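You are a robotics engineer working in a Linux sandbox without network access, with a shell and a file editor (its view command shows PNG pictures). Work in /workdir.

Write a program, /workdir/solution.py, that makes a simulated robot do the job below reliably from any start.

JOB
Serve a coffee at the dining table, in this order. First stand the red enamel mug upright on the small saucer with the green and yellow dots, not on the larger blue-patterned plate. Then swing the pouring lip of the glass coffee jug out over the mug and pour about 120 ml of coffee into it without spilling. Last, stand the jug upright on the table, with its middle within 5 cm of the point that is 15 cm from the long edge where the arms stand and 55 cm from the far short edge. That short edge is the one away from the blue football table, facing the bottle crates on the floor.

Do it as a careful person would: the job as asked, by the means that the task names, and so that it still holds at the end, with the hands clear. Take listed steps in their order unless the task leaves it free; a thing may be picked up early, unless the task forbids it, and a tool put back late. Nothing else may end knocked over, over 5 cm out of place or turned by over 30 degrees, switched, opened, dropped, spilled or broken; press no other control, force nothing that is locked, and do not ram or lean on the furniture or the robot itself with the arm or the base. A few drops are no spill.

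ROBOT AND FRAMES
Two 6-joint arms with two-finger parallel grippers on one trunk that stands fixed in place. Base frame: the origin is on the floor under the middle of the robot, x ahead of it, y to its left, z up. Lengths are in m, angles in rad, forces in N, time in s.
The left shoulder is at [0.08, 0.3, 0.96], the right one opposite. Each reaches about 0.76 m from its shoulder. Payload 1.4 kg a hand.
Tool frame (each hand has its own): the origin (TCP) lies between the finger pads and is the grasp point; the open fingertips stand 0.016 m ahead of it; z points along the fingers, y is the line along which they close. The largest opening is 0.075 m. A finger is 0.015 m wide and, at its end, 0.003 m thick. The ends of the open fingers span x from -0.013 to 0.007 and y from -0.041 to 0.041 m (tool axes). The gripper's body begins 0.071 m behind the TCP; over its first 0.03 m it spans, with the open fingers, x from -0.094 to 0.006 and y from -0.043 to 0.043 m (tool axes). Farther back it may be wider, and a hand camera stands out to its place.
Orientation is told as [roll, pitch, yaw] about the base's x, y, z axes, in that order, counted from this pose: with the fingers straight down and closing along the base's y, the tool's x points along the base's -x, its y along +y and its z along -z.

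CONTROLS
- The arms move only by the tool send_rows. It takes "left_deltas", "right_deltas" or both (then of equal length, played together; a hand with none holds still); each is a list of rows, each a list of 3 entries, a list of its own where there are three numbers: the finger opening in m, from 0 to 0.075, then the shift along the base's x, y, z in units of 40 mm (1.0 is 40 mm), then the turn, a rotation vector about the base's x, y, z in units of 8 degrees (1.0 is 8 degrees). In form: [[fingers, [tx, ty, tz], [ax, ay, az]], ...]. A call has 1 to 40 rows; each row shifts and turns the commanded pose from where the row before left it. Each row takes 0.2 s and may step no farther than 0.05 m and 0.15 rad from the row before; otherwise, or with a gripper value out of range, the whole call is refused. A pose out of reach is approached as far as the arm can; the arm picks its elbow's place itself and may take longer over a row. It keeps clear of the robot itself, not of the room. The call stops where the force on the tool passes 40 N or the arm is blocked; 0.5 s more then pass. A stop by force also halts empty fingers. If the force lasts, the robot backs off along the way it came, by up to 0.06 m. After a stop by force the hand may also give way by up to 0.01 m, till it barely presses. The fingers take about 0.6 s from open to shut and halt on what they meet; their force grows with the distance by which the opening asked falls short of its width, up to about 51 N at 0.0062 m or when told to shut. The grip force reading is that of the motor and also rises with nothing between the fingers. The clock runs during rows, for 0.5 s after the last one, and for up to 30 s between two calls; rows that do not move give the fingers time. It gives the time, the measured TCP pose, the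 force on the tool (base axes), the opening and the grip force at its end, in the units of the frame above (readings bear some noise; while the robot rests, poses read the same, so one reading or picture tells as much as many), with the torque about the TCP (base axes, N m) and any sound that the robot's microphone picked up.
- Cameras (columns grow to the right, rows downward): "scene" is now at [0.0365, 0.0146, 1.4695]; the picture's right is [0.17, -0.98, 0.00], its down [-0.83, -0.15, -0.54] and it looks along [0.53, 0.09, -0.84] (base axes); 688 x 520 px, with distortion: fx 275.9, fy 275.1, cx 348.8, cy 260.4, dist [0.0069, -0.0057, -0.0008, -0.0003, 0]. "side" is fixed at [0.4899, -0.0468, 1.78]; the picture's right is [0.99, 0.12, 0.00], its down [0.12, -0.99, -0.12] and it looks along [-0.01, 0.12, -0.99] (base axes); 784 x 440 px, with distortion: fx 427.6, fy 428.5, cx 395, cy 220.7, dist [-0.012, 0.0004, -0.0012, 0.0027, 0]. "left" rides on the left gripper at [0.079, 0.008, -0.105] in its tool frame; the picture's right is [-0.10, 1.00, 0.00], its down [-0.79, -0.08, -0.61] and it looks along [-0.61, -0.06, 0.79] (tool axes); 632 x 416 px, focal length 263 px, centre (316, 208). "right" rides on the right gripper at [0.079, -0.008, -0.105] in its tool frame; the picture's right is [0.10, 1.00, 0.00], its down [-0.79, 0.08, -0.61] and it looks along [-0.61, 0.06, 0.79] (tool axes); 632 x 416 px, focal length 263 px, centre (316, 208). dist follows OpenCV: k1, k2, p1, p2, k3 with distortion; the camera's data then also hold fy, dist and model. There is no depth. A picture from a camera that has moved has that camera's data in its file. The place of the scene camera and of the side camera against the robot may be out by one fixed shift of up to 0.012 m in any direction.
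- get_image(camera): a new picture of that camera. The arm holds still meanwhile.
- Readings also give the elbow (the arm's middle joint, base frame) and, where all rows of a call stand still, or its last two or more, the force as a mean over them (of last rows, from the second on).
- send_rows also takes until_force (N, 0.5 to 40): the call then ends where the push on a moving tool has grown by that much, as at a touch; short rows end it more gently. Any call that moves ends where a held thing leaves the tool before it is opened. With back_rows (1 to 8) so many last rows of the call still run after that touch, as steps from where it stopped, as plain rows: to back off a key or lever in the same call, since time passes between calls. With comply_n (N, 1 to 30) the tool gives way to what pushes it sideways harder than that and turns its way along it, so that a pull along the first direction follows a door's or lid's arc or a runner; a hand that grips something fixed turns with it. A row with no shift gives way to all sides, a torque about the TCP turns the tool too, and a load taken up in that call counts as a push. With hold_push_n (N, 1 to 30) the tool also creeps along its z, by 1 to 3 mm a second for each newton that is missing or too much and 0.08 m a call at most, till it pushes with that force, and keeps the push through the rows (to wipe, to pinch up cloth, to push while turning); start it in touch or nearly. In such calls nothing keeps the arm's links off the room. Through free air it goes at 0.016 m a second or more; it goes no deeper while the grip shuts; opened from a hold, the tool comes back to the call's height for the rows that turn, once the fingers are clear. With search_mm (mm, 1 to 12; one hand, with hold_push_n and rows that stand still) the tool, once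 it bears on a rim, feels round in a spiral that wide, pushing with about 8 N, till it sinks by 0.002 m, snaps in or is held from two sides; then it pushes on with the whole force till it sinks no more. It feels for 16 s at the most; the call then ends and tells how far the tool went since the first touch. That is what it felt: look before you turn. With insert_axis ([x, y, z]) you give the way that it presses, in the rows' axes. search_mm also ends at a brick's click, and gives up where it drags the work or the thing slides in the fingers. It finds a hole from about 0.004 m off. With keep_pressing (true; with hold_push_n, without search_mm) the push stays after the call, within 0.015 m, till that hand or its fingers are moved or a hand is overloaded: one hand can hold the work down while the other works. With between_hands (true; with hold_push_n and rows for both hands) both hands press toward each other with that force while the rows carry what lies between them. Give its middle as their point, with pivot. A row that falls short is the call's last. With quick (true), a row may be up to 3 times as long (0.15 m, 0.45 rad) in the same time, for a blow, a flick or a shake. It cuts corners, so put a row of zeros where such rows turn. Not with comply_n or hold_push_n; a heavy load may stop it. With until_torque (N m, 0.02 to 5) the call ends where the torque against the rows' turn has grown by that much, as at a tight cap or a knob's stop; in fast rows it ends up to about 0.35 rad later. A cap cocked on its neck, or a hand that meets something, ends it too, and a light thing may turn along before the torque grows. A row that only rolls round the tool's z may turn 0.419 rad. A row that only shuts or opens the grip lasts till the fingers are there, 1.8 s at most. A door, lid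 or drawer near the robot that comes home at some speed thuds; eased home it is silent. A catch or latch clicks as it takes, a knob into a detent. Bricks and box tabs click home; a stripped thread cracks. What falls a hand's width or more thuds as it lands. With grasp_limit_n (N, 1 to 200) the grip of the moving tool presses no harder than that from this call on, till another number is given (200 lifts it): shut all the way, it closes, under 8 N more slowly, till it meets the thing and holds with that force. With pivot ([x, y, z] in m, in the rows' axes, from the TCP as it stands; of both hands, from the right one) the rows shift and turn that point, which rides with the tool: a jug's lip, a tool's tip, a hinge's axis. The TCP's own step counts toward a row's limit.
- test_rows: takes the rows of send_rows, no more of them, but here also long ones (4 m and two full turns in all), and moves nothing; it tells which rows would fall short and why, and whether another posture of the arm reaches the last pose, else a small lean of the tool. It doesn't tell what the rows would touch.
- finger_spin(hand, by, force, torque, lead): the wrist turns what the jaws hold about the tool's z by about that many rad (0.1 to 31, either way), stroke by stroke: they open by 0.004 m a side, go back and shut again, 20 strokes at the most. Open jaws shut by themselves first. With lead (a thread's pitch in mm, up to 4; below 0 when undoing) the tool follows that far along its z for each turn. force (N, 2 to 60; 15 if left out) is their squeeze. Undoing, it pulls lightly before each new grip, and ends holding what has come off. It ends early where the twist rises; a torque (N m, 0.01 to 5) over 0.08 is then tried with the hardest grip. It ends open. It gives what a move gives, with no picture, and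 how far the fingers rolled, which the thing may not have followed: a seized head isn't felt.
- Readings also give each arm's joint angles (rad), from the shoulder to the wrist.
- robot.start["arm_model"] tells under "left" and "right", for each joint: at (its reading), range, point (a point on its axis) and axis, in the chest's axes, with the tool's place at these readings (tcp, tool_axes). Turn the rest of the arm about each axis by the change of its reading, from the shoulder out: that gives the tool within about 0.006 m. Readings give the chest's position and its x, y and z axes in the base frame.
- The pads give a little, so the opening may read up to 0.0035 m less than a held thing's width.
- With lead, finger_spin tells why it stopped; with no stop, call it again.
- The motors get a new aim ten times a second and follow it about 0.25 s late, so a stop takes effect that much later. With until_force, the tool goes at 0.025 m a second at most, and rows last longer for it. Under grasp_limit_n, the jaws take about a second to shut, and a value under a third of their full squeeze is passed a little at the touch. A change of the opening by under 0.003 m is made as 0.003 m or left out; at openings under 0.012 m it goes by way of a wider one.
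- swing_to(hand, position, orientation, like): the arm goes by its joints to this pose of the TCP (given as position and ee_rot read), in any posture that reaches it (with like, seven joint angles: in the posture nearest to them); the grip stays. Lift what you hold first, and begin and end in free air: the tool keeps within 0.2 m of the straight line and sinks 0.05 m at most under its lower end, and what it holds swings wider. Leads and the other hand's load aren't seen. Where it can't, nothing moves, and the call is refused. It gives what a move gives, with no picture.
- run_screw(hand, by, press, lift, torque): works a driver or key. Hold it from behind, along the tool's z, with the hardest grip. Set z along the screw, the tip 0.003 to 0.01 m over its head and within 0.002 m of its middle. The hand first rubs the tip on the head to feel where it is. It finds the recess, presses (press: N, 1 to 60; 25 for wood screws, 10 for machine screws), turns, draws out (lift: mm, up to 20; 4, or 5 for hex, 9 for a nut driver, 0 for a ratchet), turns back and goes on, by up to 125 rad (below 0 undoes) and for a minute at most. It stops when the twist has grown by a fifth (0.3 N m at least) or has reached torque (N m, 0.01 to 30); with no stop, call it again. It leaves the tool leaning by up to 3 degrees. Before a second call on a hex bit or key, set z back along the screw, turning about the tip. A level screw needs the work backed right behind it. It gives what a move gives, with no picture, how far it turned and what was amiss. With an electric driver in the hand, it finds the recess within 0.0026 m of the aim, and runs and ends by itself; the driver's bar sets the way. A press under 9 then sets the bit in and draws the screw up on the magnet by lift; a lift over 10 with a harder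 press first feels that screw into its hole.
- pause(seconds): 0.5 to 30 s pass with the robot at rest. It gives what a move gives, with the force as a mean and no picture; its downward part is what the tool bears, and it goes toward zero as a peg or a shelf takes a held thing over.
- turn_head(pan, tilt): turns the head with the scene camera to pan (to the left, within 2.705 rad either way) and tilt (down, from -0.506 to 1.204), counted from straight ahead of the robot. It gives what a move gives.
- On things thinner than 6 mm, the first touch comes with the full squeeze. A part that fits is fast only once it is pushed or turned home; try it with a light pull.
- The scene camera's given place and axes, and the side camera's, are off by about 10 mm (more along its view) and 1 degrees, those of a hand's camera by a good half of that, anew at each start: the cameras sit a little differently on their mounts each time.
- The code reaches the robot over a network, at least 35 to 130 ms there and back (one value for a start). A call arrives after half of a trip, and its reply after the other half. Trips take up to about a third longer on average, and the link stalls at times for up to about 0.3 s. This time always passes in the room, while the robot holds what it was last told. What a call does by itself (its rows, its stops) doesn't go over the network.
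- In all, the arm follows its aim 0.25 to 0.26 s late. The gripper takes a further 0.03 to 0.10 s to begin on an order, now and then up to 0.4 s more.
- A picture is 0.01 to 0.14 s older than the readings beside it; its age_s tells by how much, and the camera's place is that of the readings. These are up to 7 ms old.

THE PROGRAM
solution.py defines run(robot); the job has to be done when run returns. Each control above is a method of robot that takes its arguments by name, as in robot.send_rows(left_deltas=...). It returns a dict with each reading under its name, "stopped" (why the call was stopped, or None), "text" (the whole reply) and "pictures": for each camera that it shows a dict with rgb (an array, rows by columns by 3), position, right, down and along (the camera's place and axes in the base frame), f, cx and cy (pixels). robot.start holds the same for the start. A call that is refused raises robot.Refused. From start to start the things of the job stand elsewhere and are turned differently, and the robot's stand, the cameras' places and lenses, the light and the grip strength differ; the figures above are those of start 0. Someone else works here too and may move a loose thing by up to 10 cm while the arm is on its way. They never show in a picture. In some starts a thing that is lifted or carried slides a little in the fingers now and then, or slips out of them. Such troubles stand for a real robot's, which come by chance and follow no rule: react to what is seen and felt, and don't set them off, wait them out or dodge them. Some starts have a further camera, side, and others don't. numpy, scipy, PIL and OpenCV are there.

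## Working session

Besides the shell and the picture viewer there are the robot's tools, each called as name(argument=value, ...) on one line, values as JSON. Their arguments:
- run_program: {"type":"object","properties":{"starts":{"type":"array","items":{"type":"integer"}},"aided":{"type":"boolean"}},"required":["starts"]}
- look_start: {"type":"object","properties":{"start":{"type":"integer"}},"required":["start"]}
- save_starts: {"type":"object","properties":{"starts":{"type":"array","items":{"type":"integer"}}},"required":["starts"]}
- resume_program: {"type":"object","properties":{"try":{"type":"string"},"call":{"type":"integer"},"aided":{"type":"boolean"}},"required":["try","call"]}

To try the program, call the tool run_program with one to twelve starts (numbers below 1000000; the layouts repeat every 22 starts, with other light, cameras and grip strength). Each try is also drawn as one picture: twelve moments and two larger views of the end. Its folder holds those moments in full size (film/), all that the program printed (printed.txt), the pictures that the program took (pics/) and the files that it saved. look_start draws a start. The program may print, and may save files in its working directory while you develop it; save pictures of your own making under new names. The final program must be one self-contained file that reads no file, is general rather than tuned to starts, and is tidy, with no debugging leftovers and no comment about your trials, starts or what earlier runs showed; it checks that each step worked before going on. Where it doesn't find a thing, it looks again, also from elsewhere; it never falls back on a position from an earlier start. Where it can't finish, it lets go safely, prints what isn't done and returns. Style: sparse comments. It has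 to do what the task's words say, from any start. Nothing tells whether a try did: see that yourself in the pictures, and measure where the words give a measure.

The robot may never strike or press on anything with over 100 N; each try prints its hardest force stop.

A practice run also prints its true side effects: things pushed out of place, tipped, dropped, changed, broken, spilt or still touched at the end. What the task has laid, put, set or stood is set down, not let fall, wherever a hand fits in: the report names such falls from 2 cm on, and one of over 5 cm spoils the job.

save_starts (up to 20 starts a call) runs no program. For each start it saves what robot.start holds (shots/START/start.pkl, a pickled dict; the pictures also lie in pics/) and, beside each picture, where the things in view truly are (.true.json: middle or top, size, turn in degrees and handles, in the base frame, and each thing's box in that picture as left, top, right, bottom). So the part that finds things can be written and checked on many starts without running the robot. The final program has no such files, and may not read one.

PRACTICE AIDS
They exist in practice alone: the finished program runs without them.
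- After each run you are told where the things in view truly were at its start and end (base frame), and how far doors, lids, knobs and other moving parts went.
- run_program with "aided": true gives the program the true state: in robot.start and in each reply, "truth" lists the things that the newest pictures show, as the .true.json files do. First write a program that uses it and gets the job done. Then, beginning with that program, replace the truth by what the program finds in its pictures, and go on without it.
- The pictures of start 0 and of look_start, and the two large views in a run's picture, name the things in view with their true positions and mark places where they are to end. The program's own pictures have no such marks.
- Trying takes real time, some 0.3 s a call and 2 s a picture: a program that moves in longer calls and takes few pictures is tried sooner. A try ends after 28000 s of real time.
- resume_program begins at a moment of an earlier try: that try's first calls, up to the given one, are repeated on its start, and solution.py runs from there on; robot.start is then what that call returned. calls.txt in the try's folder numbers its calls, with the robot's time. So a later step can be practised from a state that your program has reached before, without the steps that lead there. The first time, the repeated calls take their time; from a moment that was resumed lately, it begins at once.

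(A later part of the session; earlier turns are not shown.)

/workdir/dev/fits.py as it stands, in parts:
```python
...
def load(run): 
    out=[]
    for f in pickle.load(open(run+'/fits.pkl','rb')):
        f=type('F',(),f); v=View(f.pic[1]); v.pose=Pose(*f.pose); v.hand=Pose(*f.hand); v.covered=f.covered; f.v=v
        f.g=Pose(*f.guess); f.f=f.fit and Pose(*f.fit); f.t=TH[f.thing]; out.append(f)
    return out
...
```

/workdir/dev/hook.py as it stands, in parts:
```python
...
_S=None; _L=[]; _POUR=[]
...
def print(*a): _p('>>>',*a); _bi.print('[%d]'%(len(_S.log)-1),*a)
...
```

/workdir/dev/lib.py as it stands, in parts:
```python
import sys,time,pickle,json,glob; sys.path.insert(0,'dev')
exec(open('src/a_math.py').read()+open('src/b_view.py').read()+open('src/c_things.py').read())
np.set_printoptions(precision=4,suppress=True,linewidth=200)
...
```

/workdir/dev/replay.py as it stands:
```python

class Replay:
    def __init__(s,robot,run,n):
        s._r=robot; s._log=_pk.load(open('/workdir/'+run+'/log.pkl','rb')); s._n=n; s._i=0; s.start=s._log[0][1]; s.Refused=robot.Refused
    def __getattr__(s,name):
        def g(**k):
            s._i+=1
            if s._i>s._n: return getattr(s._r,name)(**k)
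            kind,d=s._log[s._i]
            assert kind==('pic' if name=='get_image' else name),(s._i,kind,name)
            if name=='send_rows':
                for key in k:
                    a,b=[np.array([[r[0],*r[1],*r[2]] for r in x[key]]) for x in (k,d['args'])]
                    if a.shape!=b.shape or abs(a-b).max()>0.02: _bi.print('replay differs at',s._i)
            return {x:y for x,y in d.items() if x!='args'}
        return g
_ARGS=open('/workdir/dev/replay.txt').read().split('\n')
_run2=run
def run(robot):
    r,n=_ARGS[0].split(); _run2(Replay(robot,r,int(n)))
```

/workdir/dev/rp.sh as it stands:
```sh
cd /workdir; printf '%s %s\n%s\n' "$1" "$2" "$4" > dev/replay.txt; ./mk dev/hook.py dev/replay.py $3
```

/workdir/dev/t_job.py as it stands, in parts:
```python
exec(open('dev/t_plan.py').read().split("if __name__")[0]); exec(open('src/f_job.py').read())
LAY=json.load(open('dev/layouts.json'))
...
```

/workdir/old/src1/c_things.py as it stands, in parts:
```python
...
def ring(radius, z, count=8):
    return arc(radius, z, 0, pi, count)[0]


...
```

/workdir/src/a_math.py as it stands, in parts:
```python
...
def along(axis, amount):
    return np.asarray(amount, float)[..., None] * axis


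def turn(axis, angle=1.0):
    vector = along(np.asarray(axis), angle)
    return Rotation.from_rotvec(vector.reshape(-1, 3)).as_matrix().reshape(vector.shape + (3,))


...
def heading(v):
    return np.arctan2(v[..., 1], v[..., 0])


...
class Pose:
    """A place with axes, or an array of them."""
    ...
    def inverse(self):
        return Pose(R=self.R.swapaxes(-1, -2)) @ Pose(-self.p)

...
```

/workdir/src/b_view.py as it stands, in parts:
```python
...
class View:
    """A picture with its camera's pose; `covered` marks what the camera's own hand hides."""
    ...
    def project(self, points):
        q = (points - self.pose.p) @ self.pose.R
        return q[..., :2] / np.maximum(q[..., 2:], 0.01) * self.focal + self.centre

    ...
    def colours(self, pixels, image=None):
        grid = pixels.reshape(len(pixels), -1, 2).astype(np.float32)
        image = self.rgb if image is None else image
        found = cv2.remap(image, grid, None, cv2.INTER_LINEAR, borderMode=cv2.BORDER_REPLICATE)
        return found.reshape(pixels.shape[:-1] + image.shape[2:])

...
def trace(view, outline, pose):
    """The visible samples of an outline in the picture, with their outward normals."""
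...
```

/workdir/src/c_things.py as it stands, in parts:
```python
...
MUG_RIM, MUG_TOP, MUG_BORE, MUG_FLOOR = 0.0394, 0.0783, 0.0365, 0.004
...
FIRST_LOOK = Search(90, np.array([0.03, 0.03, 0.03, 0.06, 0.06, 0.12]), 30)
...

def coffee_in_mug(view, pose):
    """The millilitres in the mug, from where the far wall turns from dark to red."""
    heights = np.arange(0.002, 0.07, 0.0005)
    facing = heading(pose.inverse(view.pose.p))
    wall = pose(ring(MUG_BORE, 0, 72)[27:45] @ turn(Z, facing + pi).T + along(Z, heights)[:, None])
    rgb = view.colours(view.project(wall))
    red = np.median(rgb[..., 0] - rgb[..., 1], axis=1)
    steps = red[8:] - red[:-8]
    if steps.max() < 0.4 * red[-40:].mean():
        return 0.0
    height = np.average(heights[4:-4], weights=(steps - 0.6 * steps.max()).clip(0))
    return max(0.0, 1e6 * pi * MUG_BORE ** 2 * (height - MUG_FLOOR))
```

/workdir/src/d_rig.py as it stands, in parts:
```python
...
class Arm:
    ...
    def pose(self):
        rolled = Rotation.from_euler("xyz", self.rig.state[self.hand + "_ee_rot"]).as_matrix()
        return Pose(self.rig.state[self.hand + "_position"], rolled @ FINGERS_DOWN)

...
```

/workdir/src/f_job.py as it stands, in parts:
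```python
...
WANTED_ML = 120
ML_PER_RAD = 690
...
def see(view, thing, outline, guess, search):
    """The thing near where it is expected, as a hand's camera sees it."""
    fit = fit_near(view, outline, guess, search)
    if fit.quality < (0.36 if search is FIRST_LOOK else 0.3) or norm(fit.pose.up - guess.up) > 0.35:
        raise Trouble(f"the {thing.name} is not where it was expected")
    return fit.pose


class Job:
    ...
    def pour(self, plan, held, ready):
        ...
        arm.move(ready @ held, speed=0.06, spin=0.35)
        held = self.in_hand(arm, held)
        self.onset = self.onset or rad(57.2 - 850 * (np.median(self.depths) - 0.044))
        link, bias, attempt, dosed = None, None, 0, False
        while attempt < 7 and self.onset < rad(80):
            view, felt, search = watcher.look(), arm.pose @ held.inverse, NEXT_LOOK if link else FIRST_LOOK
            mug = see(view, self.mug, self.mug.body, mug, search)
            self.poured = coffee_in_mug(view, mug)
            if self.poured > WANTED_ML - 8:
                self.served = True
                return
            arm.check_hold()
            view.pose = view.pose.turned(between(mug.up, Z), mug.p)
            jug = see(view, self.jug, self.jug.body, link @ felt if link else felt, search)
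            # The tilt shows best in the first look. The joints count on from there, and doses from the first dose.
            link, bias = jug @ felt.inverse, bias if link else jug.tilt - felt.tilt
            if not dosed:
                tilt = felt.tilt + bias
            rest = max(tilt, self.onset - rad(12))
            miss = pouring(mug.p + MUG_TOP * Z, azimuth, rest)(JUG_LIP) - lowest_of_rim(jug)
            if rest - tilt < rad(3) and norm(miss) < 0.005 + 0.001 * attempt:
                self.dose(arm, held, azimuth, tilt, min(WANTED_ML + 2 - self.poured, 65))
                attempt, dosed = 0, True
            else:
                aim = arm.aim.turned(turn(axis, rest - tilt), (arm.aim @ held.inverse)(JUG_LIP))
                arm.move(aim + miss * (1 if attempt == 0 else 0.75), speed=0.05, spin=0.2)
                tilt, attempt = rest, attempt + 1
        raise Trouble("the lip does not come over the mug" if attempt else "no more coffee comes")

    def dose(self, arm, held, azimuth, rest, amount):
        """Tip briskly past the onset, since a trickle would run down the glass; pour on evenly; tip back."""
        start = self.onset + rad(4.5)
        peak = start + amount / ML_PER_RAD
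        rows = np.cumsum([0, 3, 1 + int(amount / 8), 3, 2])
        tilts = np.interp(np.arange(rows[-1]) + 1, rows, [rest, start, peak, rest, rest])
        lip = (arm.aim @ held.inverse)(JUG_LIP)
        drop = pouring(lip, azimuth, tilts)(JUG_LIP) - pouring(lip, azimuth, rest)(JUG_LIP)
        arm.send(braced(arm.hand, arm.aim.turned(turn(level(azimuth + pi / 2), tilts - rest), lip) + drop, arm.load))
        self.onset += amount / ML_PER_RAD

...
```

View /workdir/v/a.png

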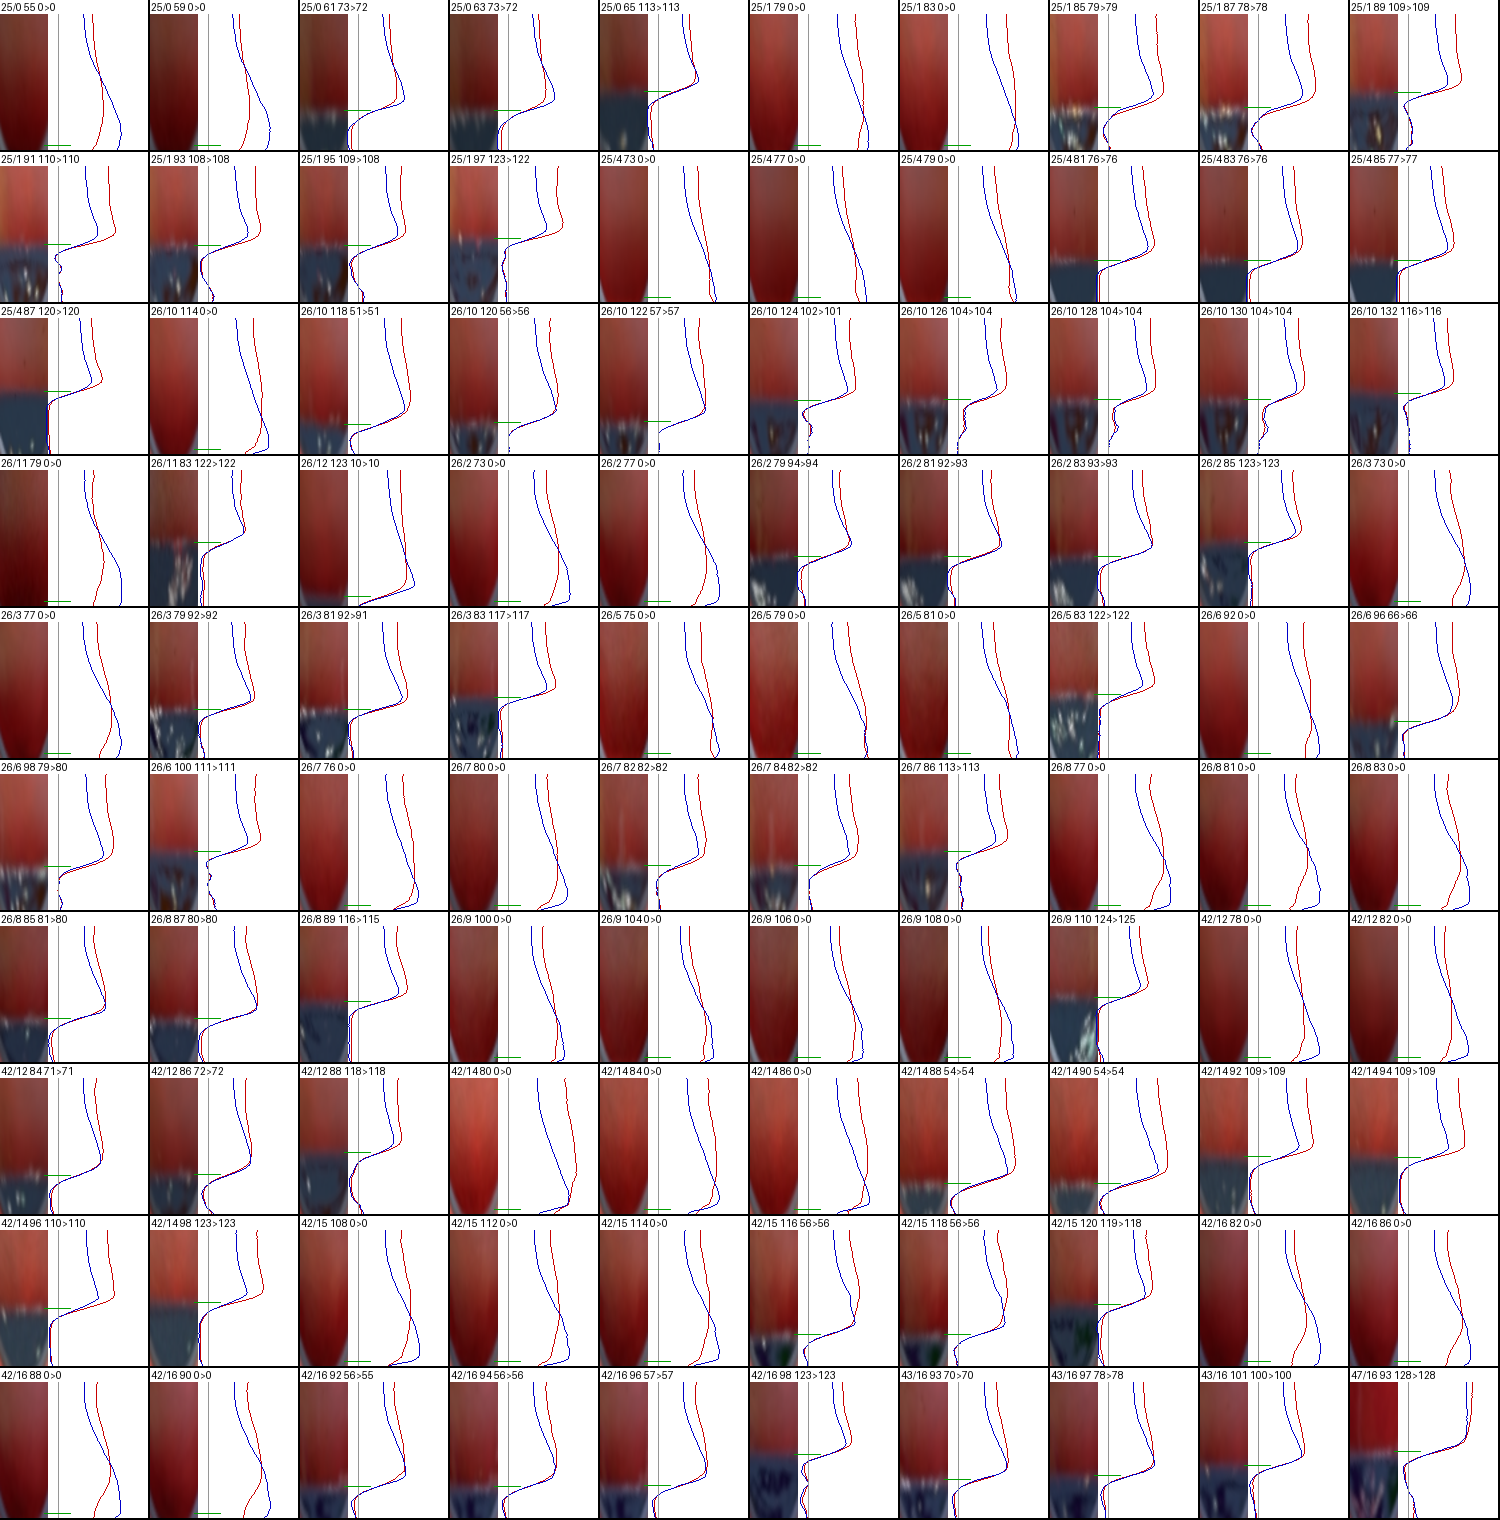

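```bash
cd /workdir && python3 - <<'EOF'
import re
s=open('src/c_things.py').read()
a=s.index('def coffee_in_mug')
s=s[:a]+'''def coffee_in_mug(view, pose):
    """The millilitres in the mug, from how far down its far wall is red."""
    heights = np.arange(0.07, MUG_FLOOR, -0.0002)
    facing = heading(pose.inverse(view.pose.p))
    wall = pose(ring(MUG_BORE, 0, 72)[27:45] @ turn(Z, facing + pi).T + along(Z, heights)[:, None])
    r, g, _ = np.moveaxis(view.colours(view.project(wall)), -1, 0)
    red = np.median((r - g) / (r + g + 20), axis=1)
    wet = heights[red < 0.45 * np.maximum.accumulate(red)]
    return 1e6 * pi * MUG_BORE ** 2 * (wet.max(initial=MUG_FLOOR) - MUG_FLOOR)
'''
open('src/c_things.py','w').write(s)
EOF
cat > dev/t_ml2.py <<'EOF'
exec(open('dev/lib.py').read())
D=pickle.load(open('dev/levels.pkl','rb')); e=[];z=[]
for key,(p,pp,R,ml,q) in D.items():
    new=coffee_in_mug(View(p),Pose(pp,R))
    (e if ml else z).append(round(new-ml,1))
print(np.array(e),np.mean(e),np.std(e)); print(np.array(z))
EOF
python3 dev/t_ml2.py
cat > dev/t_flow.py <<'EOF'
import numpy as np
from scipy.optimize import least_squares
def sim(seq,x,err=0):
    k,n,e,mpd,tau,back=x; out=[]; est=0.0; V=0
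    for head,ramp,rows,got in seq:
        t=np.arange(0,3+rows+3+4,0.05); cmd=np.interp(t,[0,3,3+rows+1e-6,6+rows],[est-12,est+head,est+head+ramp,est-12]) if rows else np.interp(t,[0,3,6],[est-12,est+head,est-12])
        a=cmd[0]; v0=V
        for c in cmd:
            a+=(c-a)*0.05/tau
            V+=0.05*k*(max(a-(e-err)-V/mpd,0)/7)**n
        out.append(V-v0); est+=(got if got and got>0 else -got if got else V-v0)/12.04
    return out
data=[[(7.5,4.5,4,70.4),(7.5,0,0,7.9),(7.5,1,1,21.6)],[(11.5,5.5,5,127.9),(7,2.5,2,31)],[(5.5,6.5,5,72.4),(7,3.7,3,58.7),(7,.7,0,7.8)],[(7.5,6.5,5,90)]]
def res(x):
    r=[o-s[3] for seq in data for o,s in zip(sim(seq,x),seq)]
    r+=list(np.array(sim([(4.5,5.4,9,-65),(4.5,5.4,9,-65)],x))-[57,66.5]); return np.r_[r,x[5],(x[4]-.5)*5,(x[1]-1.7)*5]
f=least_squares(res,[15,1.7,.7,12,.5,0],bounds=([1,1,-5,5,.06,-1],[99,3,5,30,3,1])); print(f.x.round(2),f.fun.round(1)); x=f.x.copy(); x[2]=0
for head,per in ((7,16),(6.5,15),(6.5,16),(7,18)):
    print(head,per,[(a,round(sim([(head,a/12.04,int(a/per),None)],x)[0])) for a in (10,15,17,20,30,33,40,47,50,60,65,85)],[round(sim([(head,85/12.04,int(85/per),None)],x,e)[0]) for e in (-4,-2,2,4)])
EOF
python3 dev/t_flow.py
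```

```text
[ 1.   0.1 -1.8  0.8  0.6 -1.9 -3.7 -2.3 -2.3 -3.7  1.7 -0.1  0.8 -2.8  1.1 -2.  -0.7 -2.8 -4.1 -3.7 -4.7 -3.1 -2.9 -2.1  0.7 -0.4 -0.8 -1.9  1.5  1.3 -2.3 -0.1 -1.8  0.1 -3.3 -0.5 -2.1 -4.   0.6
  0.7 -2.5 -0.6 -0.3 -1.9 -4.1  0.9  0.  -4.6 -4.4 -2.3 -4.3  1.1 -0.6 -4.2  1.3  0.8  1.  -2.9  0.8 -0.5 -1.9  0.2 -0.7  1.3  0.3  0.1  0.6] -1.1686567164179107 1.8744319700950982
[ 0.   0.   0.   0.   0.   0.   0.   0.   0.   0.   0.   0.   0.   0.   0.   0.   0.   0.   0.   0.   0.   0.   0.   0.   0.   0.   0.   0.   0.   0.   0.   0.   0.   0.   0.   0.   0.   0.  95.4]
[51.12  1.74  2.76 11.89  0.39  0.  ] [-0.1 -1.3  2.9  1.4  4.4 -3.7 -3.  -1.   1.5  0.8 -2.4  0.  -0.5  0.2]
7 16 [(10, 21), (15, 21), (17, 47), (20, 48), (30, 53), (33, 68), (40, 72), (47, 76), (50, 87), (60, 93), (65, 104), (85, 123)] [76, 99, 146, 170]
6.5 15 [(10, 18), (15, 42), (17, 42), (20, 44), (30, 61), (33, 63), (40, 67), (47, 80), (50, 82), (60, 95), (65, 98), (85, 117)] [71, 94, 141, 164]
6.5 16 [(10, 18), (15, 18), (17, 42), (20, 44), (30, 48), (33, 63), (40, 67), (47, 71), (50, 82), (60, 88), (65, 98), (85, 117)] [71, 94, 141, 164]
7 18 [(10, 21), (15, 21), (17, 21), (20, 48), (30, 53), (33, 54), (40, 72), (47, 76), (50, 77), (60, 93), (65, 97), (85, 117)] [71, 94, 141, 164]
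```

```bash
cd /workdir && cat >> dev/t_flow.py <<'EOF'
print()
x=f.x.copy()
def loop(head,per,first,e,stop=113,aim=121):
    seq=[]; V=0; got=[]; xx=x.copy(); xx[2]=e
    while V<stop and len(seq)<5:
        a=min(aim-V,first); seq.append((head,a/12.04,int(a/per),-a)); got=sim(seq,xx); V=sum(got)
    return [round(g) for g in got],round(V)
for head,per,first in ((7,16,80),(7,17,85),(7.5,19,80),(7,19,80),(7,20,80)):
    print(head,per,first,[loop(head,per,first,e) for e in (-1.5,-.5,0,.5,1.5,2.4,3.5,4.5,6,8)])
EOF
python3 dev/t_flow.py | tail -5
```

```text
7 16 80 [([137], 137), ([125], 125), ([119], 119), ([113], 113), ([102, 18], 120), ([91, 22, 5], 118), ([78, 37], 116), ([67, 51], 118), ([50, 67], 117), ([29, 75, 17], 121)]
7 17 85 [([141], 141), ([129], 129), ([123], 123), ([117], 117), ([105, 3, 7], 116), ([95, 21], 116), ([82, 37], 119), ([71, 42, 5], 118), ([54, 60], 113), ([32, 80, 3], 115)]
7.5 19 80 [([137], 137), ([125], 125), ([120], 120), ([114], 114), ([102, 4, 10], 116), ([92, 25], 117), ([79, 41], 120), ([68, 47], 114), ([51, 64], 115), ([30, 75, 4, 8], 117)]
7 19 80 [([131], 131), ([120], 120), ([114], 114), ([108, 4, 7], 120), ([96, 23], 120), ([86, 27], 113), ([74, 44], 118), ([62, 58], 120), ([46, 67, 6], 118), ([26, 73, 22], 121)]
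7 20 80 [([131], 131), ([120], 120), ([114], 114), ([108, 4, 7], 120), ([96, 23], 120), ([86, 27], 113), ([74, 44], 118), ([62, 49, 7], 118), ([46, 67, 6], 118), ([26, 73, 22], 121)]
```

```bash
cd /workdir && cat dev/sub.py | head -12; python3 - <<'EOF'
s=open('src/f_job.py').read()
for a,b in [("(0.36 if search is FIRST_LOOK else 0.3)","(0.36 if search is FIRST_LOOK else 0.26)"),
("self.poured > WANTED_ML - 8","self.poured > WANTED_ML - 7"),
("min(WANTED_ML + 2 - self.poured, 65)","min(WANTED_ML + 1 - self.poured, 75)"),
('''"""Tip briskly past the onset, since a trickle would run down the glass; pour on evenly; tip back."""
        start = self.onset + rad(4.5)
        peak = start + amount / ML_PER_RAD
        rows = np.cumsum([0, 3, 1 + int(amount / 8), 3, 2])
        tilts = np.interp(np.arange(rows[-1]) + 1, rows, [rest, start, peak, rest, rest])
''','''"""A short, full stream, since a trickle would run down the glass; then time for the waves to die down."""
        start = self.onset + rad(7)
        peak = start + amount / ML_PER_RAD
        tilts = np.r_[np.linspace(rest, start, 4)[1:3], np.linspace(peak, start, 1 + int(amount / 16))[::-1],
                      np.linspace(peak, rest, 4)[1:], [rest] * 7]
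''')]:
    assert s.count(a)==1,a; s=s.replace(a,b)
open('src/f_job.py','w').write(s)
EOF
./mk dev/hook.py
```

```text
def sub(p,*pairs):
    p='/workdir/'+p; s=open(p).read()
    for a,b in pairs:
        assert s.count(a)==1,(p,a,s.count(a)); s=s.replace(a,b)
    open(p,'w').write(s)
def cut(p,a,b,new):
    p='/workdir/'+p; s=open(p).read(); i=s.index(a); j=s.index(b,i+1) if b else len(s)
    open(p,'w').write(s[:i]+new+s[j:])
```

run_program(starts=[13,17,18,19,20,21])

```text
start 13: the program ran to its end; ended at 195 s after 116 calls; force stops 0; side effects: none; picture: runs/050_start13/film.png
truly, at the start (base frame, m): enamel mug middle [0.509, 0.337, 0.799], turned 127.0 degrees; painted saucer middle [0.53, -0.01, 0.772], turned -85.0 degrees; coffee jug middle [0.525, -0.331, 0.812], turned 30.0 degrees; dining table top [0.85, -0.2, 0.76], turned 0.0 degrees; four-six domino middle [0.573, -0.575, 0.765], turned 146.0 degrees; blue-rimmed glass middle [0.675, 0.42, 0.818], turned 10.0 degrees; six-six domino middle [0.652, -0.564, 0.765], turned -169.0 degrees; blank-one domino middle [0.578, -0.656, 0.765], turned -111.0 degrees; blank-two domino middle [0.735, -0.568, 0.765], turned 143.0 degrees; one-three domino middle [0.66, -0.648, 0.765], turned 95.0 degrees
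truly, at the end (base frame, m): enamel mug middle [0.511, -0.009, 0.807], turned 157.0 degrees; painted saucer middle [0.53, -0.01, 0.772], turned -85.0 degrees; coffee jug middle [0.574, -0.375, 0.812], turned -83.0 degrees; dining table top [0.85, -0.2, 0.76], turned 0.0 degrees; four-six domino middle [0.573, -0.575, 0.765], turned 146.0 degrees
[27] the left arm stopped: stopped in row 13 (left hand): the held thing left the tool; the commanded pose is now the measured one
[116] END cpu 20 ml [0, 51, 107] 119

start 17: the program ran to its end; ended at 205 s after 117 calls; force stops 0; side effects: none; picture: runs/050_start17/film.png
truly, at the start (base frame, m): enamel mug middle [0.6, 0.158, 0.799], turned -132.0 degrees; painted saucer middle [0.527, -0.032, 0.772], turned -119.0 degrees; coffee jug middle [0.501, -0.272, 0.812], turned 103.0 degrees; dining table top [0.85, -0.2, 0.76], turned 0.0 degrees; blue-rimmed glass middle [0.675, 0.42, 0.818], turned 10.0 degrees; four-six domino middle [0.573, -0.575, 0.765], turned 146.0 degrees; six-six domino middle [0.652, -0.564, 0.765], turned -169.0 degrees; green chilli sauce bottle middle [0.747, 0.13, 0.837], turned -90.0 degrees; blank-one domino middle [0.578, -0.656, 0.765], turned -111.0 degrees; palm basket middle [0.747, -0.1, 0.796], turned 0.0 degrees; tostada middle [0.747, -0.1, 0.783], turned 180.0 degrees; tostada middle [0.747, -0.1, 0.779], turned 0.0 degrees; tostada middle [0.747, -0.1, 0.771], turned -144.0 degrees; blank-two domino middle [0.735, -0.568, 0.765], turned 143.0 degrees; one-three domino middle [0.66, -0.648, 0.765], turned 95.0 degrees
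truly, at the end (base frame, m): enamel mug middle [0.505, -0.045, 0.807], turned -161.0 degrees; painted saucer middle [0.527, -0.032, 0.772], turned -119.0 degrees; coffee jug middle [0.589, -0.386, 0.812], turned -2.0 degrees; dining table top [0.85, -0.2, 0.76], turned 0.0 degrees; four-six domino middle [0.573, -0.575, 0.765], turned 146.0 degrees
[55] the right arm stopped: stopped in row 15 (right hand): the held thing left the tool; the commanded pose is now the measured one
[75] the right arm stopped: stopped in row 13 (right hand): the held thing left the tool; the commanded pose is now the measured one
[117] END cpu 18 ml [0, 79] 113

start 18: the program ran to its end; ended at 173 s after 100 calls; force stops 0; side effects: none; picture: runs/050_start18/film.png
truly, at the start (base frame, m): enamel mug middle [0.639, 0.245, 0.799], turned -7.0 degrees; painted saucer middle [0.532, -0.026, 0.772], turned -122.0 degrees; coffee jug middle [0.517, -0.297, 0.812], turned -99.0 degrees; four-six domino middle [0.573, -0.525, 0.765], turned 146.0 degrees; blue-rimmed glass middle [0.675, 0.47, 0.818], turned 10.0 degrees; six-six domino middle [0.652, -0.514, 0.765], turned -169.0 degrees; blank-one domino middle [0.578, -0.606, 0.765], turned -111.0 degrees; one-three domino middle [0.66, -0.598, 0.765], turned 95.0 degrees; green chilli sauce bottle middle [0.791, 0.18, 0.837], turned -90.0 degrees; blank-two domino middle [0.735, -0.518, 0.765], turned 143.0 degrees; one-two domino middle [0.586, -0.686, 0.765], turned 72.0 degrees
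truly, at the end (base frame, m): enamel mug middle [0.546, -0.034, 0.807], turned -14.0 degrees; painted saucer middle [0.532, -0.026, 0.772], turned -122.0 degrees; coffee jug middle [0.574, -0.335, 0.812], turned 9.0 degrees; dining table top [0.85, -0.15, 0.76], turned 0.0 degrees; four-six domino middle [0.573, -0.525, 0.765], turned 146.0 degrees; blank-one domino middle [0.578, -0.606, 0.765], turned -111.0 degrees
[100] END cpu 17 ml [0, 87, 110] 126

start 19: the program ran to its end; ended at 143 s after 76 calls; force stops 0; side effects: none; picture: runs/050_start19/film.png
truly, at the start (base frame, m): enamel mug middle [0.585, 0.147, 0.799], turned -97.0 degrees; painted saucer middle [0.459, -0.161, 0.772], turned -123.0 degrees; coffee jug middle [0.57, -0.466, 0.812], turned -3.0 degrees; dining table top [0.8, -0.35, 0.76], turned 0.0 degrees; blue-rimmed glass middle [0.625, 0.27, 0.818], turned 10.0 degrees; palm basket middle [0.8, -0.195, 0.796], turned 0.0 degrees; tostada middle [0.8, -0.195, 0.783], turned -180.0 degrees
truly, at the end (base frame, m): enamel mug middle [0.439, -0.165, 0.807], turned -175.0 degrees; painted saucer middle [0.459, -0.161, 0.772], turned -123.0 degrees; coffee jug middle [0.528, -0.543, 0.812], turned -11.0 degrees; dining table top [0.8, -0.35, 0.76], turned 0.0 degrees
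[76] END cpu 12 ml [0, 84] 121

start 20: the program ran to its end; ended at 222 s after 166 calls; force stops 0; side effects: coffee maker jug tipped; spilled 274 ml or g; something was spilt; picture: runs/050_start20/film.png
truly, at the start (base frame, m): enamel mug middle [0.522, -0.006, 0.799], turned -1.0 degrees; painted saucer middle [0.486, -0.161, 0.772], turned 69.0 degrees; coffee jug middle [0.467, -0.447, 0.812], turned 173.0 degrees; dining table top [0.8, -0.2, 0.76], turned 0.0 degrees; blue-rimmed glass middle [0.625, 0.42, 0.818], turned 10.0 degrees; four-six domino middle [0.523, -0.575, 0.765], turned 146.0 degrees; six-six domino middle [0.602, -0.564, 0.765], turned -169.0 degrees; blank-one domino middle [0.528, -0.656, 0.765], turned -111.0 degrees; blank-two domino middle [0.685, -0.568, 0.765], turned 143.0 degrees; citronella candle middle [0.8, 0.25, 0.802], turned 0.0 degrees; palm basket middle [0.8, -0.239, 0.796], turned 0.0 degrees; tostada middle [0.8, -0.239, 0.783], turned -180.0 degrees; one-three domino middle [0.61, -0.648, 0.765], turned 95.0 degrees
truly, at the end (base frame, m): enamel mug middle [0.497, -0.155, 0.807], turned 7.0 degrees; painted saucer middle [0.486, -0.161, 0.772], turned 69.0 degrees; coffee jug middle [0.289, -0.787, 0.045], turned 165.0 degrees; dining table top [0.8, -0.2, 0.76], turned 0.0 degrees; four-six domino middle [0.523, -0.575, 0.765], turned 147.0 degrees; blank-one domino middle [0.528, -0.656, 0.765], turned -111.0 degrees
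[105] the lip does not come over the mug
[116] the jug is not to be seen standing on the table
[126] the jug is not to be seen standing on the table
[136] the jug is not to be seen standing on the table
[146] the jug is not to be seen standing on the table
[156] the jug is not to be seen standing on the table
[166] the jug is not to be seen standing on the table
[166] Not done: the coffee is not poured
[166] Not done: the jug is not in its place
[166] END cpu 32 ml [] 0

start 21: the program ran to its end; ended at 215 s after 128 calls; force stops 0; side effects: none; picture: runs/050_start21/film.png
truly, at the start (base frame, m): enamel mug middle [0.607, 0.286, 0.799], turned -71.0 degrees; painted saucer middle [0.546, 0.055, 0.772], turned -82.0 degrees; coffee jug middle [0.594, -0.184, 0.812], turned -28.0 degrees; dining table top [0.9, -0.05, 0.76], turned 0.0 degrees; four-six domino middle [0.623, -0.425, 0.765], turned 146.0 degrees; blank-one domino middle [0.628, -0.506, 0.765], turned -111.0 degrees; six-six domino middle [0.702, -0.414, 0.765], turned -169.0 degrees; one-three domino middle [0.71, -0.498, 0.765], turned 95.0 degrees; one-two domino middle [0.636, -0.586, 0.765], turned 72.0 degrees; green chilli sauce bottle middle [0.808, 0.28, 0.837], turned -90.0 degrees; blank-two domino middle [0.785, -0.418, 0.765], turned 143.0 degrees; blue-rimmed glass middle [0.725, 0.57, 0.818], turned 10.0 degrees; two-five domino middle [0.713, -0.583, 0.765], turned 116.0 degrees; two-six domino middle [0.625, -0.668, 0.765], turned 58.0 degrees
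truly, at the end (base frame, m): enamel mug middle [0.558, 0.049, 0.807], turned -10.0 degrees; painted saucer middle [0.546, 0.055, 0.772], turned -82.0 degrees; coffee jug middle [0.621, -0.23, 0.812], turned -27.0 degrees; dining table top [0.9, -0.05, 0.76], turned 0.0 degrees
[19] the mug is not where it was expected
[69] the right arm stopped: stopped in row 12 (right hand): the held thing left the tool; the commanded pose is now the measured one
[128] END cpu 22 ml [0, 81] 116
```

```bash
cd /workdir && cat runs/050_start20/trace.txt | cut -c1-190 | sed -n '18,78p'
```

```text
[43 58s] plan right cost 1.7 az 48 dip 7
[43 58s] shift jug right cost 3.9 dip 48 head -104 -> (0.566 -0.573 0.760 y-10 t0) True
[45 64s]   see jug q0.66 [-20  28  -4] y-4 t2.5
[48 67s]   see jug q0.55 [-1 -5 -1] y5 t2.7
[52 72s]   see jug q0.65 [4 1 1] y2 t2.6
[55 74s]   see jug q0.62 [ 0 -1  0] y0 t2.4
[57 76s]   see jug q0.55 [-2  3  0] y4 t1.9
[57 76s] took jug right w 0.006 off [0 2 1] [ 0.  1. -3.]
[58 84s] carried right w 0.006 err [ 4 -1 13] [-0. -1. -0.] gap 13 F [0.2, -0.1, 1.9]
[66 96s] survey mug(0.501 -0.179 0.768 y6 t0) saucer(0.500 -0.180 0.760 y6 t0) jug(0.567 -0.568 0.760 y-6 t0) goal [ 0.539 -0.391] depth 43.6
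[66 96s] plan right cost 1.7 az 48 dip 7
[68 102s]   see jug q0.50 [-10  19   0] y3 t10.4
[72 106s]   see jug q0.59 [ 2 -3  3] y0 t11.1
[73 108s] !! [('right', 'row 5 (row 5: joint 4 at its end (1 is at the shoulder); short by 0.004 m and 0.017 rad)')]
[74 109s] !! [('right', 'row 1 (row 1: joint 4 at its end (1 is at the shoulder); short by 0.003 m and 0.017 rad)')]
[76 110s]   see jug q0.47 [-1  0  0] y1 t10.7
[77 111s] !! [('right', 'row 1 (row 1: joint 4 at its end (1 is at the shoulder); short by 0.01 m and 0.017 rad)')]
[79 112s]   see jug q0.54 [-2 -1  0] y-1 t10.9
[81 114s]   see jug q0.42 [-1  1  3] y1 t11.0
[81 114s] took jug right w 0.0147 off [ 8 -1  0] [1. 1. 0.]
[82 115s] !! [('right', 'row 1 (row 1: joint 4 at its end (1 is at the shoulder); short by 0.011 m and 0.052 rad)')]
[82 115s] carried right w 0.0147 err [0 0 0] [0. 0. 0.] gap 47 F [-0.3, 0.5, 1.2]
[84 123s] !! [('right', 'row 4 (row 4: joint 4 at its end (1 is at the shoulder); short by 0.013 m and 0.035 rad)')]
[85 123s] in hand q0.45 w 0.0147 [0 0 0] [-0.  0. -0.]
[86 123s]   see mug q0.61 [-54  25  -1] y2 t7.2
[86 123s]   ml 0.0
[86 123s]   lip q0.70 [  93 -323    7] tilt 9.4 guess 10.5 
[87 125s] !! [('right', 'row 6 (row 6: joint 4 at its end (1 is at the shoulder); short by 0.01 m and 0.017 rad)')]
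[88 125s]   see mug q0.73 [-1 -1 -1] y0 t7.3
[88 125s]   ml 0.0
[88 125s]   lip q0.70 [  92 -298    9] tilt 11.6 guess 11.7 
[89 127s] !! [('right', 'row 6 (row 6: joint 4 at its end (1 is at the shoulder); short by 0.01 m and 0.035 rad)')]
[90 127s]   see mug q0.72 [0 0 0] y0 t7.4
[90 127s]   ml 0.0
[90 127s]   lip q0.67 [  89 -270    8] tilt 15.8 guess 15.4 
[91 130s] !! [('right', 'row 9 (row 9: joint 4 at its end (1 is at the shoulder); short by 0.01 m and 0.035 rad)')]
[92 130s]   see mug q0.71 [0 0 0] y0 t7.5
[92 130s]   ml 0.0
[92 130s]   lip q0.57 [  72 -214    4] tilt 25.7 guess 26.0 
[93 132s] !! [('right', 'row 7 (row 7: joint 4 at its end (1 is at the shoulder); short by 0.009 m and 0.035 rad)')]
[94 132s]   see mug q0.71 [0 0 0] y0 t7.4
[94 132s]   ml 0.0
[94 132s]   lip q0.54 [  58 -183   -5] tilt 35.2 guess 33.3 
[95 134s] !! [('right', 'row 5 (row 5: joint 4, 6 at its end (1 is at the shoulder); short by 0.008 m and 0.017 rad)')]
[96 134s]   see mug q0.69 [0 0 0] y0 t7.4
[96 134s]   ml 0.0
[96 134s]   lip q0.55 [  47 -164   -7] tilt 41.0 guess 39.1 
[97 137s] !! [('right', 'row 7 (row 7: joint 5, 6 at its end (1 is at the shoulder); short by 0.005 m and 0.017 rad)')]
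[98 137s]   see mug q0.68 [0 0 0] y0 t7.5
[98 137s]   ml 0.0
[98 137s]   lip q0.57 [  34 -122   11] tilt 41.8 guess 42.4 
[99 138s] !! [('right', 'row 3 (row 3: joint 5, 6 at its end (1 is at the shoulder); short by 0.009 m and 0.017 rad)')]
[100 138s] in hand q0.43 w 0.0147 [-3  0  0] [-0. -1. -1.]
[101 143s] !! [('right', 'row 16 (row 16: joint 4 at its end (1 is at the shoulder); short by 0.005 m and 0.087 rad)')]
[103 150s] !! [('right', 'row 3 (row 3: joint 4 at its end (1 is at the shoulder); short by 0.003 m and 0.07 rad)')]
[103 150s] carried right w 0.0145 err [0 0 0] [0. 0. 0.] gap 0 F [2.2, -0.3, -3.9]
[105 153s] !! [('right', 'row 3 (row 3: joint 4 at its end (1 is at the shoulder); short by 0.01 m and 0.017 rad)')]
[105 153s] >>> the lip does not come over the mug
[116 168s] >>> the jug is not to be seen standing on the table
[126 178s] >>> the jug is not to be seen standing on the table
[136 189s] >>> the jug is not to be seen standing on the table
```

View /workdir/runs/050_start20/film.png

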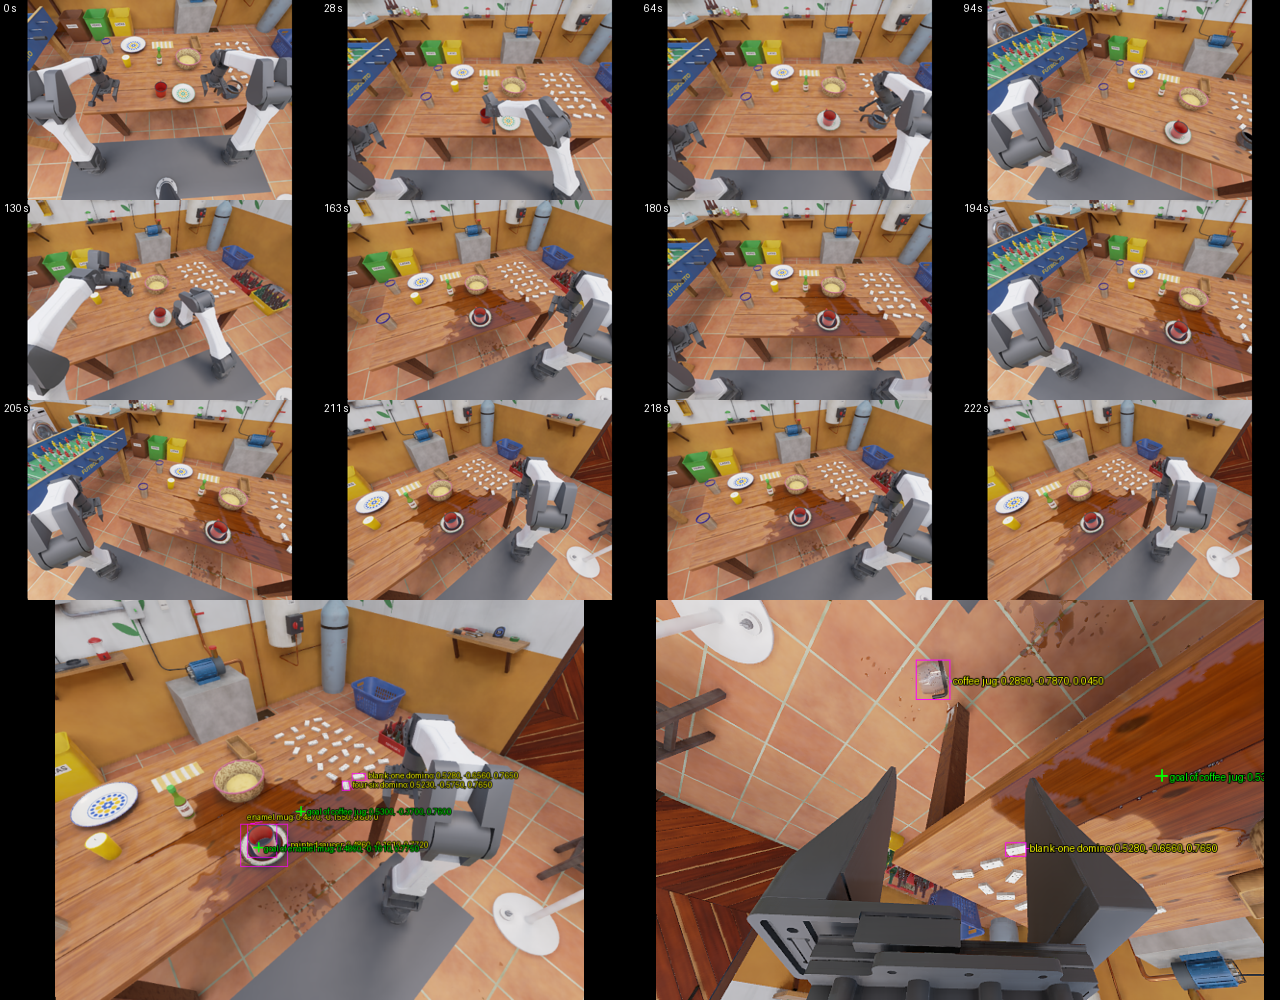

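```bash
cd /workdir && python3 - <<'EOF'
import pickle,glob,re,numpy as np
for run in sorted(glob.glob('runs/02[56]_*')+glob.glob('runs/042_*')+glob.glob('runs/050_*')):
    tr=open(run+'/trace.txt').read().split('\n'); out=[]
    for k,l in enumerate(tr):
        m=re.match(r'\[(\d+) (\d+)s\] took (\w+) (\w+) w ([\d.]+) off (\[.*?\])',l)
        if m: out.append('%s%s %.1f%s%s'%(m[3][0],m[4][0],1e3*float(m[5]),re.sub(' +',',',m[6].replace('[ ','[')),' LOST' if 'left the tool' in tr[k+1] else ''))
    print(run[5:],' | '.join(out), 'MOVED' if any('expected' in l or 'moved' in l for l in tr) else '')
L=pickle.load(open('runs/050_start20/log.pkl','rb')); print(L[82][1]['text'][:100]); print([(k,v) for k,v in L[82][1].items() if 'reach' in k or 'command' in k],L[82][1]['stopped']); print(L[82][1]['text'][-700:])
EOF
cat > dev/e16.py <<'EOF'

class Done(BaseException): pass
_c=Job.carry
def _carry(self,arm,*a):
    live=len(_S.log)>int(_ARGS[0].split()[1])
    try: _c(self,arm,*a)
    finally:
        if live: _bi.print('width',arm.width,self.rig.state['stopped']); raise Done
Job.carry=_carry
_run3=run
def run(robot):
    try: _run3(robot)
    except Done: pass
EOF
dev/rp.sh runs/050_start13 26 dev/e16.py ""
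```

```text
025_start0 ml 6.4[0,-2,-2] | jr 15.9[-1,-1,-1] 
025_start1 ml 5.5[2,-5,-2] | jr 6.7[-1,-5,1] | jr 16.4[7,-3,1] | jr 6.5[1,-5,1] 
025_start4 ml 6.6[2,1,1] | jr 7.4[-3,-2,1] | jl 15.6[5,1,1] 
026_start10 ml 5.1[3,2,3] | jr 7.2[-1,-2,0] | jr 9.0[-3,-6,2] | jr 15.9[2,0,1] | jr 7.8[1,-7,-1] MOVED
026_start11 ml 6.0[2,0,0] | jr 8.0[-2,-2,-2] | jr 15.8[3,1,1] MOVED
026_start12 ml 7.2[2,4,-2] | jr 7.0[3,4,1] | jr 7.4[3,-4,2] | jr 7.9[6,-6,0] | jr 16.3[3,1,1] MOVED
026_start2 ml 7.6[-1,3,1] | jr 7.6[3,-4,0] | jr 16.5[-1,1,0] 
026_start3 ml 7.0[-3,-1,-4] | jr 5.9[3,4,-1] | jr 15.5[6,0,1] 
026_start5 ml 6.9[3,2,0] | jr 9.3[-9,3,0] | jl 15.9[0,-3,1] 
026_start6 ml 5.3[4,3,0] | jr 7.3[0,-1,1] | jr 15.7[4,-1,1] | jr 5.9[7,-3,-2] MOVED
026_start7 ml 6.8[0,5,0] | jr 6.0[6,2,-3] | jr 16.1[-2,0,0] 
026_start8 ml 5.7[3,-3,2] | jr 6.2[3,-2,-1] | jr 16.0[3,0,1] | jr 8.1[-5,-4,-4] 
026_start9 ml 6.2[4,2,-1] | jr 8.7[-3,-11,-1] | jr 5.9[1,3,1] | jl 15.7[-3,-3,-1] 
042_start12 ml 6.0[1,3,-1] | jr 9.1[6,3,1] | jr 14.9[3,5,1] | jr 8.9[7,4,1] LOST | jr 9.1[7,4,1] MOVED
042_start14 ml 5.6[4,2,-1] | jr 8.4[5,3,3] | jr 15.2[6,3,0] | jr 7.2[6,-6,2] 
042_start15 ml 6.5[3,-3,-1] LOST | ml 5.6[4,-3,1] | jr 6.3[4,-2,-2] | jr 14.9[2,2,-3] MOVED
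042_start16 ml 6.7[-3,3,-1] | jr 7.4[4,6,2] | jr 14.8[6,0,0] 
050_start13 ml 6.9[-5,-1,-2] LOST | ml 6.9[-2,-6,1] | jr 6.3[-2,-5,1] | jr 15.6[1,5,1] 
050_start17 ml 6.8[0,2,0] | jr 6.5[-2,-3,0] LOST | jr 4.9[-2,-1,1] LOST | jr 14.8[-1,4,0] 
050_start18 ml 5.8[4,-4,-2] | jr 6.9[2,-3,1] | jr 15.0[3,0,-1] 
050_start19 ml 5.9[-1,5,0] | jr 14.7[7,0,-1] 
050_start20 mr 5.7[5,2,-1] | jr 6.0[0,2,1] | jr 14.7[8,-1,0] 
050_start21 ml 6.7[4,1,-2] | jr 8.6[0,-6,2] LOST | jr 14.9[7,0,-1] | jr 5.8[3,-5,-2] MOVED
time: 115.2
left_position: [0.2123, 0.4705, 0.969]
left_ee_rot: [-0.002, -0.108, 0.843]
left_contact
[('right hand out of reach, approached as far as the arm can', 'row 1 (row 1: joint 4 at its end (1 is at the shoulder); short by 0.011 m and 0.052 rad)')] None
83, 1.569, 0.0]
left_elbow: [0.0561, 0.2961, 1.223]
right_position: [0.486, -0.553, 0.8578]
right_ee_rot: [-1.606, 0.0, 0.417]
right_contact_force: [-0.3, 0.5, 1.2]
right_ft_torque: [-0.03, -0.18, 0.05]
right_width: 0.0147
right_gripper_force: 58.6
right_joint angles: [-0.206, 1.073, 0.0, 1.979, -1.543, 2.519, -1.62]
right_elbow: [0.3069, -0.3512, 1.086]
right hand out of reach, approached as far as the arm can: row 1 (row 1: joint 4 at its end (1 is at the shoulder); short by 0.011 m and 0.052 rad)
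right joints allow a turn about the tool's z of: [1.745, -0.175]
chest position: [0.0, 0.0, 0.9598]
chest axes: [[1.0, 0.0, 0.0], [0.0, 1.0, 0.0], [0.0, 0.0, 1.0]]
head pan, tilt: [-0.351, 0.848]
```

resume_program(try="runs/050_start13", call=26)

```text
start 13: the program ran to its end; ended at 35 s after 1 calls; force stops 0; side effects: none; picture: runs/051_start13/film.png
truly, at the start (base frame, m): enamel mug middle [0.509, 0.337, 0.799], turned 127.0 degrees; painted saucer middle [0.53, -0.01, 0.772], turned -85.0 degrees; coffee jug middle [0.525, -0.331, 0.812], turned 30.0 degrees; dining table top [0.85, -0.2, 0.76], turned 0.0 degrees; four-six domino middle [0.573, -0.575, 0.765], turned 146.0 degrees; blue-rimmed glass middle [0.675, 0.42, 0.818], turned 10.0 degrees; six-six domino middle [0.652, -0.564, 0.765], turned -169.0 degrees; blank-one domino middle [0.578, -0.656, 0.765], turned -111.0 degrees; blank-two domino middle [0.735, -0.568, 0.765], turned 143.0 degrees; one-three domino middle [0.66, -0.648, 0.765], turned 95.0 degrees
truly, at the end (base frame, m): enamel mug middle [0.532, 0.312, 0.799], turned 34.0 degrees; painted saucer middle [0.53, -0.01, 0.772], turned -85.0 degrees; coffee jug middle [0.525, -0.331, 0.812], turned 30.0 degrees; dining table top [0.85, -0.2, 0.76], turned 0.0 degrees; blue-rimmed glass middle [0.675, 0.42, 0.818], turned 10.0 degrees; citronella candle middle [0.85, 0.25, 0.802], turned 0.0 degrees; green chilli sauce bottle middle [0.85, 0.17, 0.837], turned -90.0 degrees; four-six domino middle [0.573, -0.575, 0.765], turned 146.0 degrees
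width 0.0 stopped in row 13 (left hand): the held thing left the tool; the commanded pose is now the measured one
[27] END cpu 5 ml [] 0
```

```bash
cd /workdir && grep -E "shift|took" runs/050_start13/trace.txt | head -3; cat > dev/e17.py <<'EOF'
import pickle
def run(robot):
    L=pickle.load(open('/workdir/runs/050_start13/log.pkl','rb')); rows=L[27][1]['args']['left_deltas']; log=[('start',{})]
    for a,b in ((0,6),(6,8),(8,9),(9,10),(10,11),(11,12),(12,14),(14,17)):
        r=robot.send_rows(left_deltas=rows[a:b]); print(b,r['left_position'],r['left_ee_rot'],r['left_width'],r['left_gripper_force'],bool(r['stopped']))
        log.append(('pic',dict(robot.get_image(camera='left'))))
    pickle.dump(log,open('log.pkl','wb'))
EOF
cp dev/e17.py solution.py
```

```text
[13 10s] shift mug left cost 0.3 dip 50 head -62 -> (0.519 -0.014 0.768 y171 t0) True
[26 27s] took mug left w 0.0069 off [-5 -1 -2] [ 1. -1.  1.]
[31 39s] shift mug left cost 0.6 dip 42 head -18 -> (0.519 -0.014 0.768 y150 t0) True
```

resume_program(try="runs/050_start13", call=26)

```text
start 13: the program ran to its end; ended at 36 s after 16 calls; force stops 0; side effects: pocillo is still touched; picture: runs/052_start13/film.png
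truly, at the start (base frame, m): enamel mug middle [0.509, 0.337, 0.799], turned 127.0 degrees; painted saucer middle [0.53, -0.01, 0.772], turned -85.0 degrees; coffee jug middle [0.525, -0.331, 0.812], turned 30.0 degrees; dining table top [0.85, -0.2, 0.76], turned 0.0 degrees; four-six domino middle [0.573, -0.575, 0.765], turned 146.0 degrees; blue-rimmed glass middle [0.675, 0.42, 0.818], turned 10.0 degrees; six-six domino middle [0.652, -0.564, 0.765], turned -169.0 degrees; blank-one domino middle [0.578, -0.656, 0.765], turned -111.0 degrees; blank-two domino middle [0.735, -0.568, 0.765], turned 143.0 degrees; one-three domino middle [0.66, -0.648, 0.765], turned 95.0 degrees
truly, at the end (base frame, m): enamel mug middle [0.518, 0.21, 0.816], turned 132.0 degrees; painted saucer middle [0.53, -0.01, 0.772], turned -85.0 degrees; coffee jug middle [0.525, -0.331, 0.812], turned 30.0 degrees; dining table top [0.85, -0.2, 0.76], turned 0.0 degrees; blue-rimmed glass middle [0.675, 0.42, 0.818], turned 10.0 degrees; green chilli sauce bottle middle [0.85, 0.17, 0.837], turned -90.0 degrees; citronella candle middle [0.85, 0.25, 0.802], turned 0.0 degrees; four-six domino middle [0.573, -0.575, 0.765], turned 146.0 degrees; palm basket middle [0.85, -0.06, 0.796], turned 0.0 degrees; tostada middle [0.85, -0.06, 0.783], turned -180.0 degrees
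6 [0.4812, 0.3079, 0.8236] [0.042, -0.69, -1.157] 0.0069 53.2 False
8 [0.4841, 0.3086, 0.8513] [0.052, -0.691, -1.163] 0.0069 53.1 False
9 [0.4838, 0.3064, 0.8618] [0.059, -0.696, -1.161] 0.0069 52.6 False
10 [0.4894, 0.2901, 0.8685] [0.077, -0.707, -1.145] 0.0036 20.5 False
11 [0.4878, 0.2743, 0.8662] [0.059, -0.702, -1.096] 0.0018 53.2 False
12 [0.49, 0.2588, 0.8681] [0.065, -0.702, -1.065] 0.0018 52.5 False
14 [0.4913, 0.2284, 0.8684] [0.065, -0.698, -0.995] 0.0018 52.8 False
17 [0.493, 0.1814, 0.8697] [0.058, -0.691, -0.892] 0.0018 53.5 False
```

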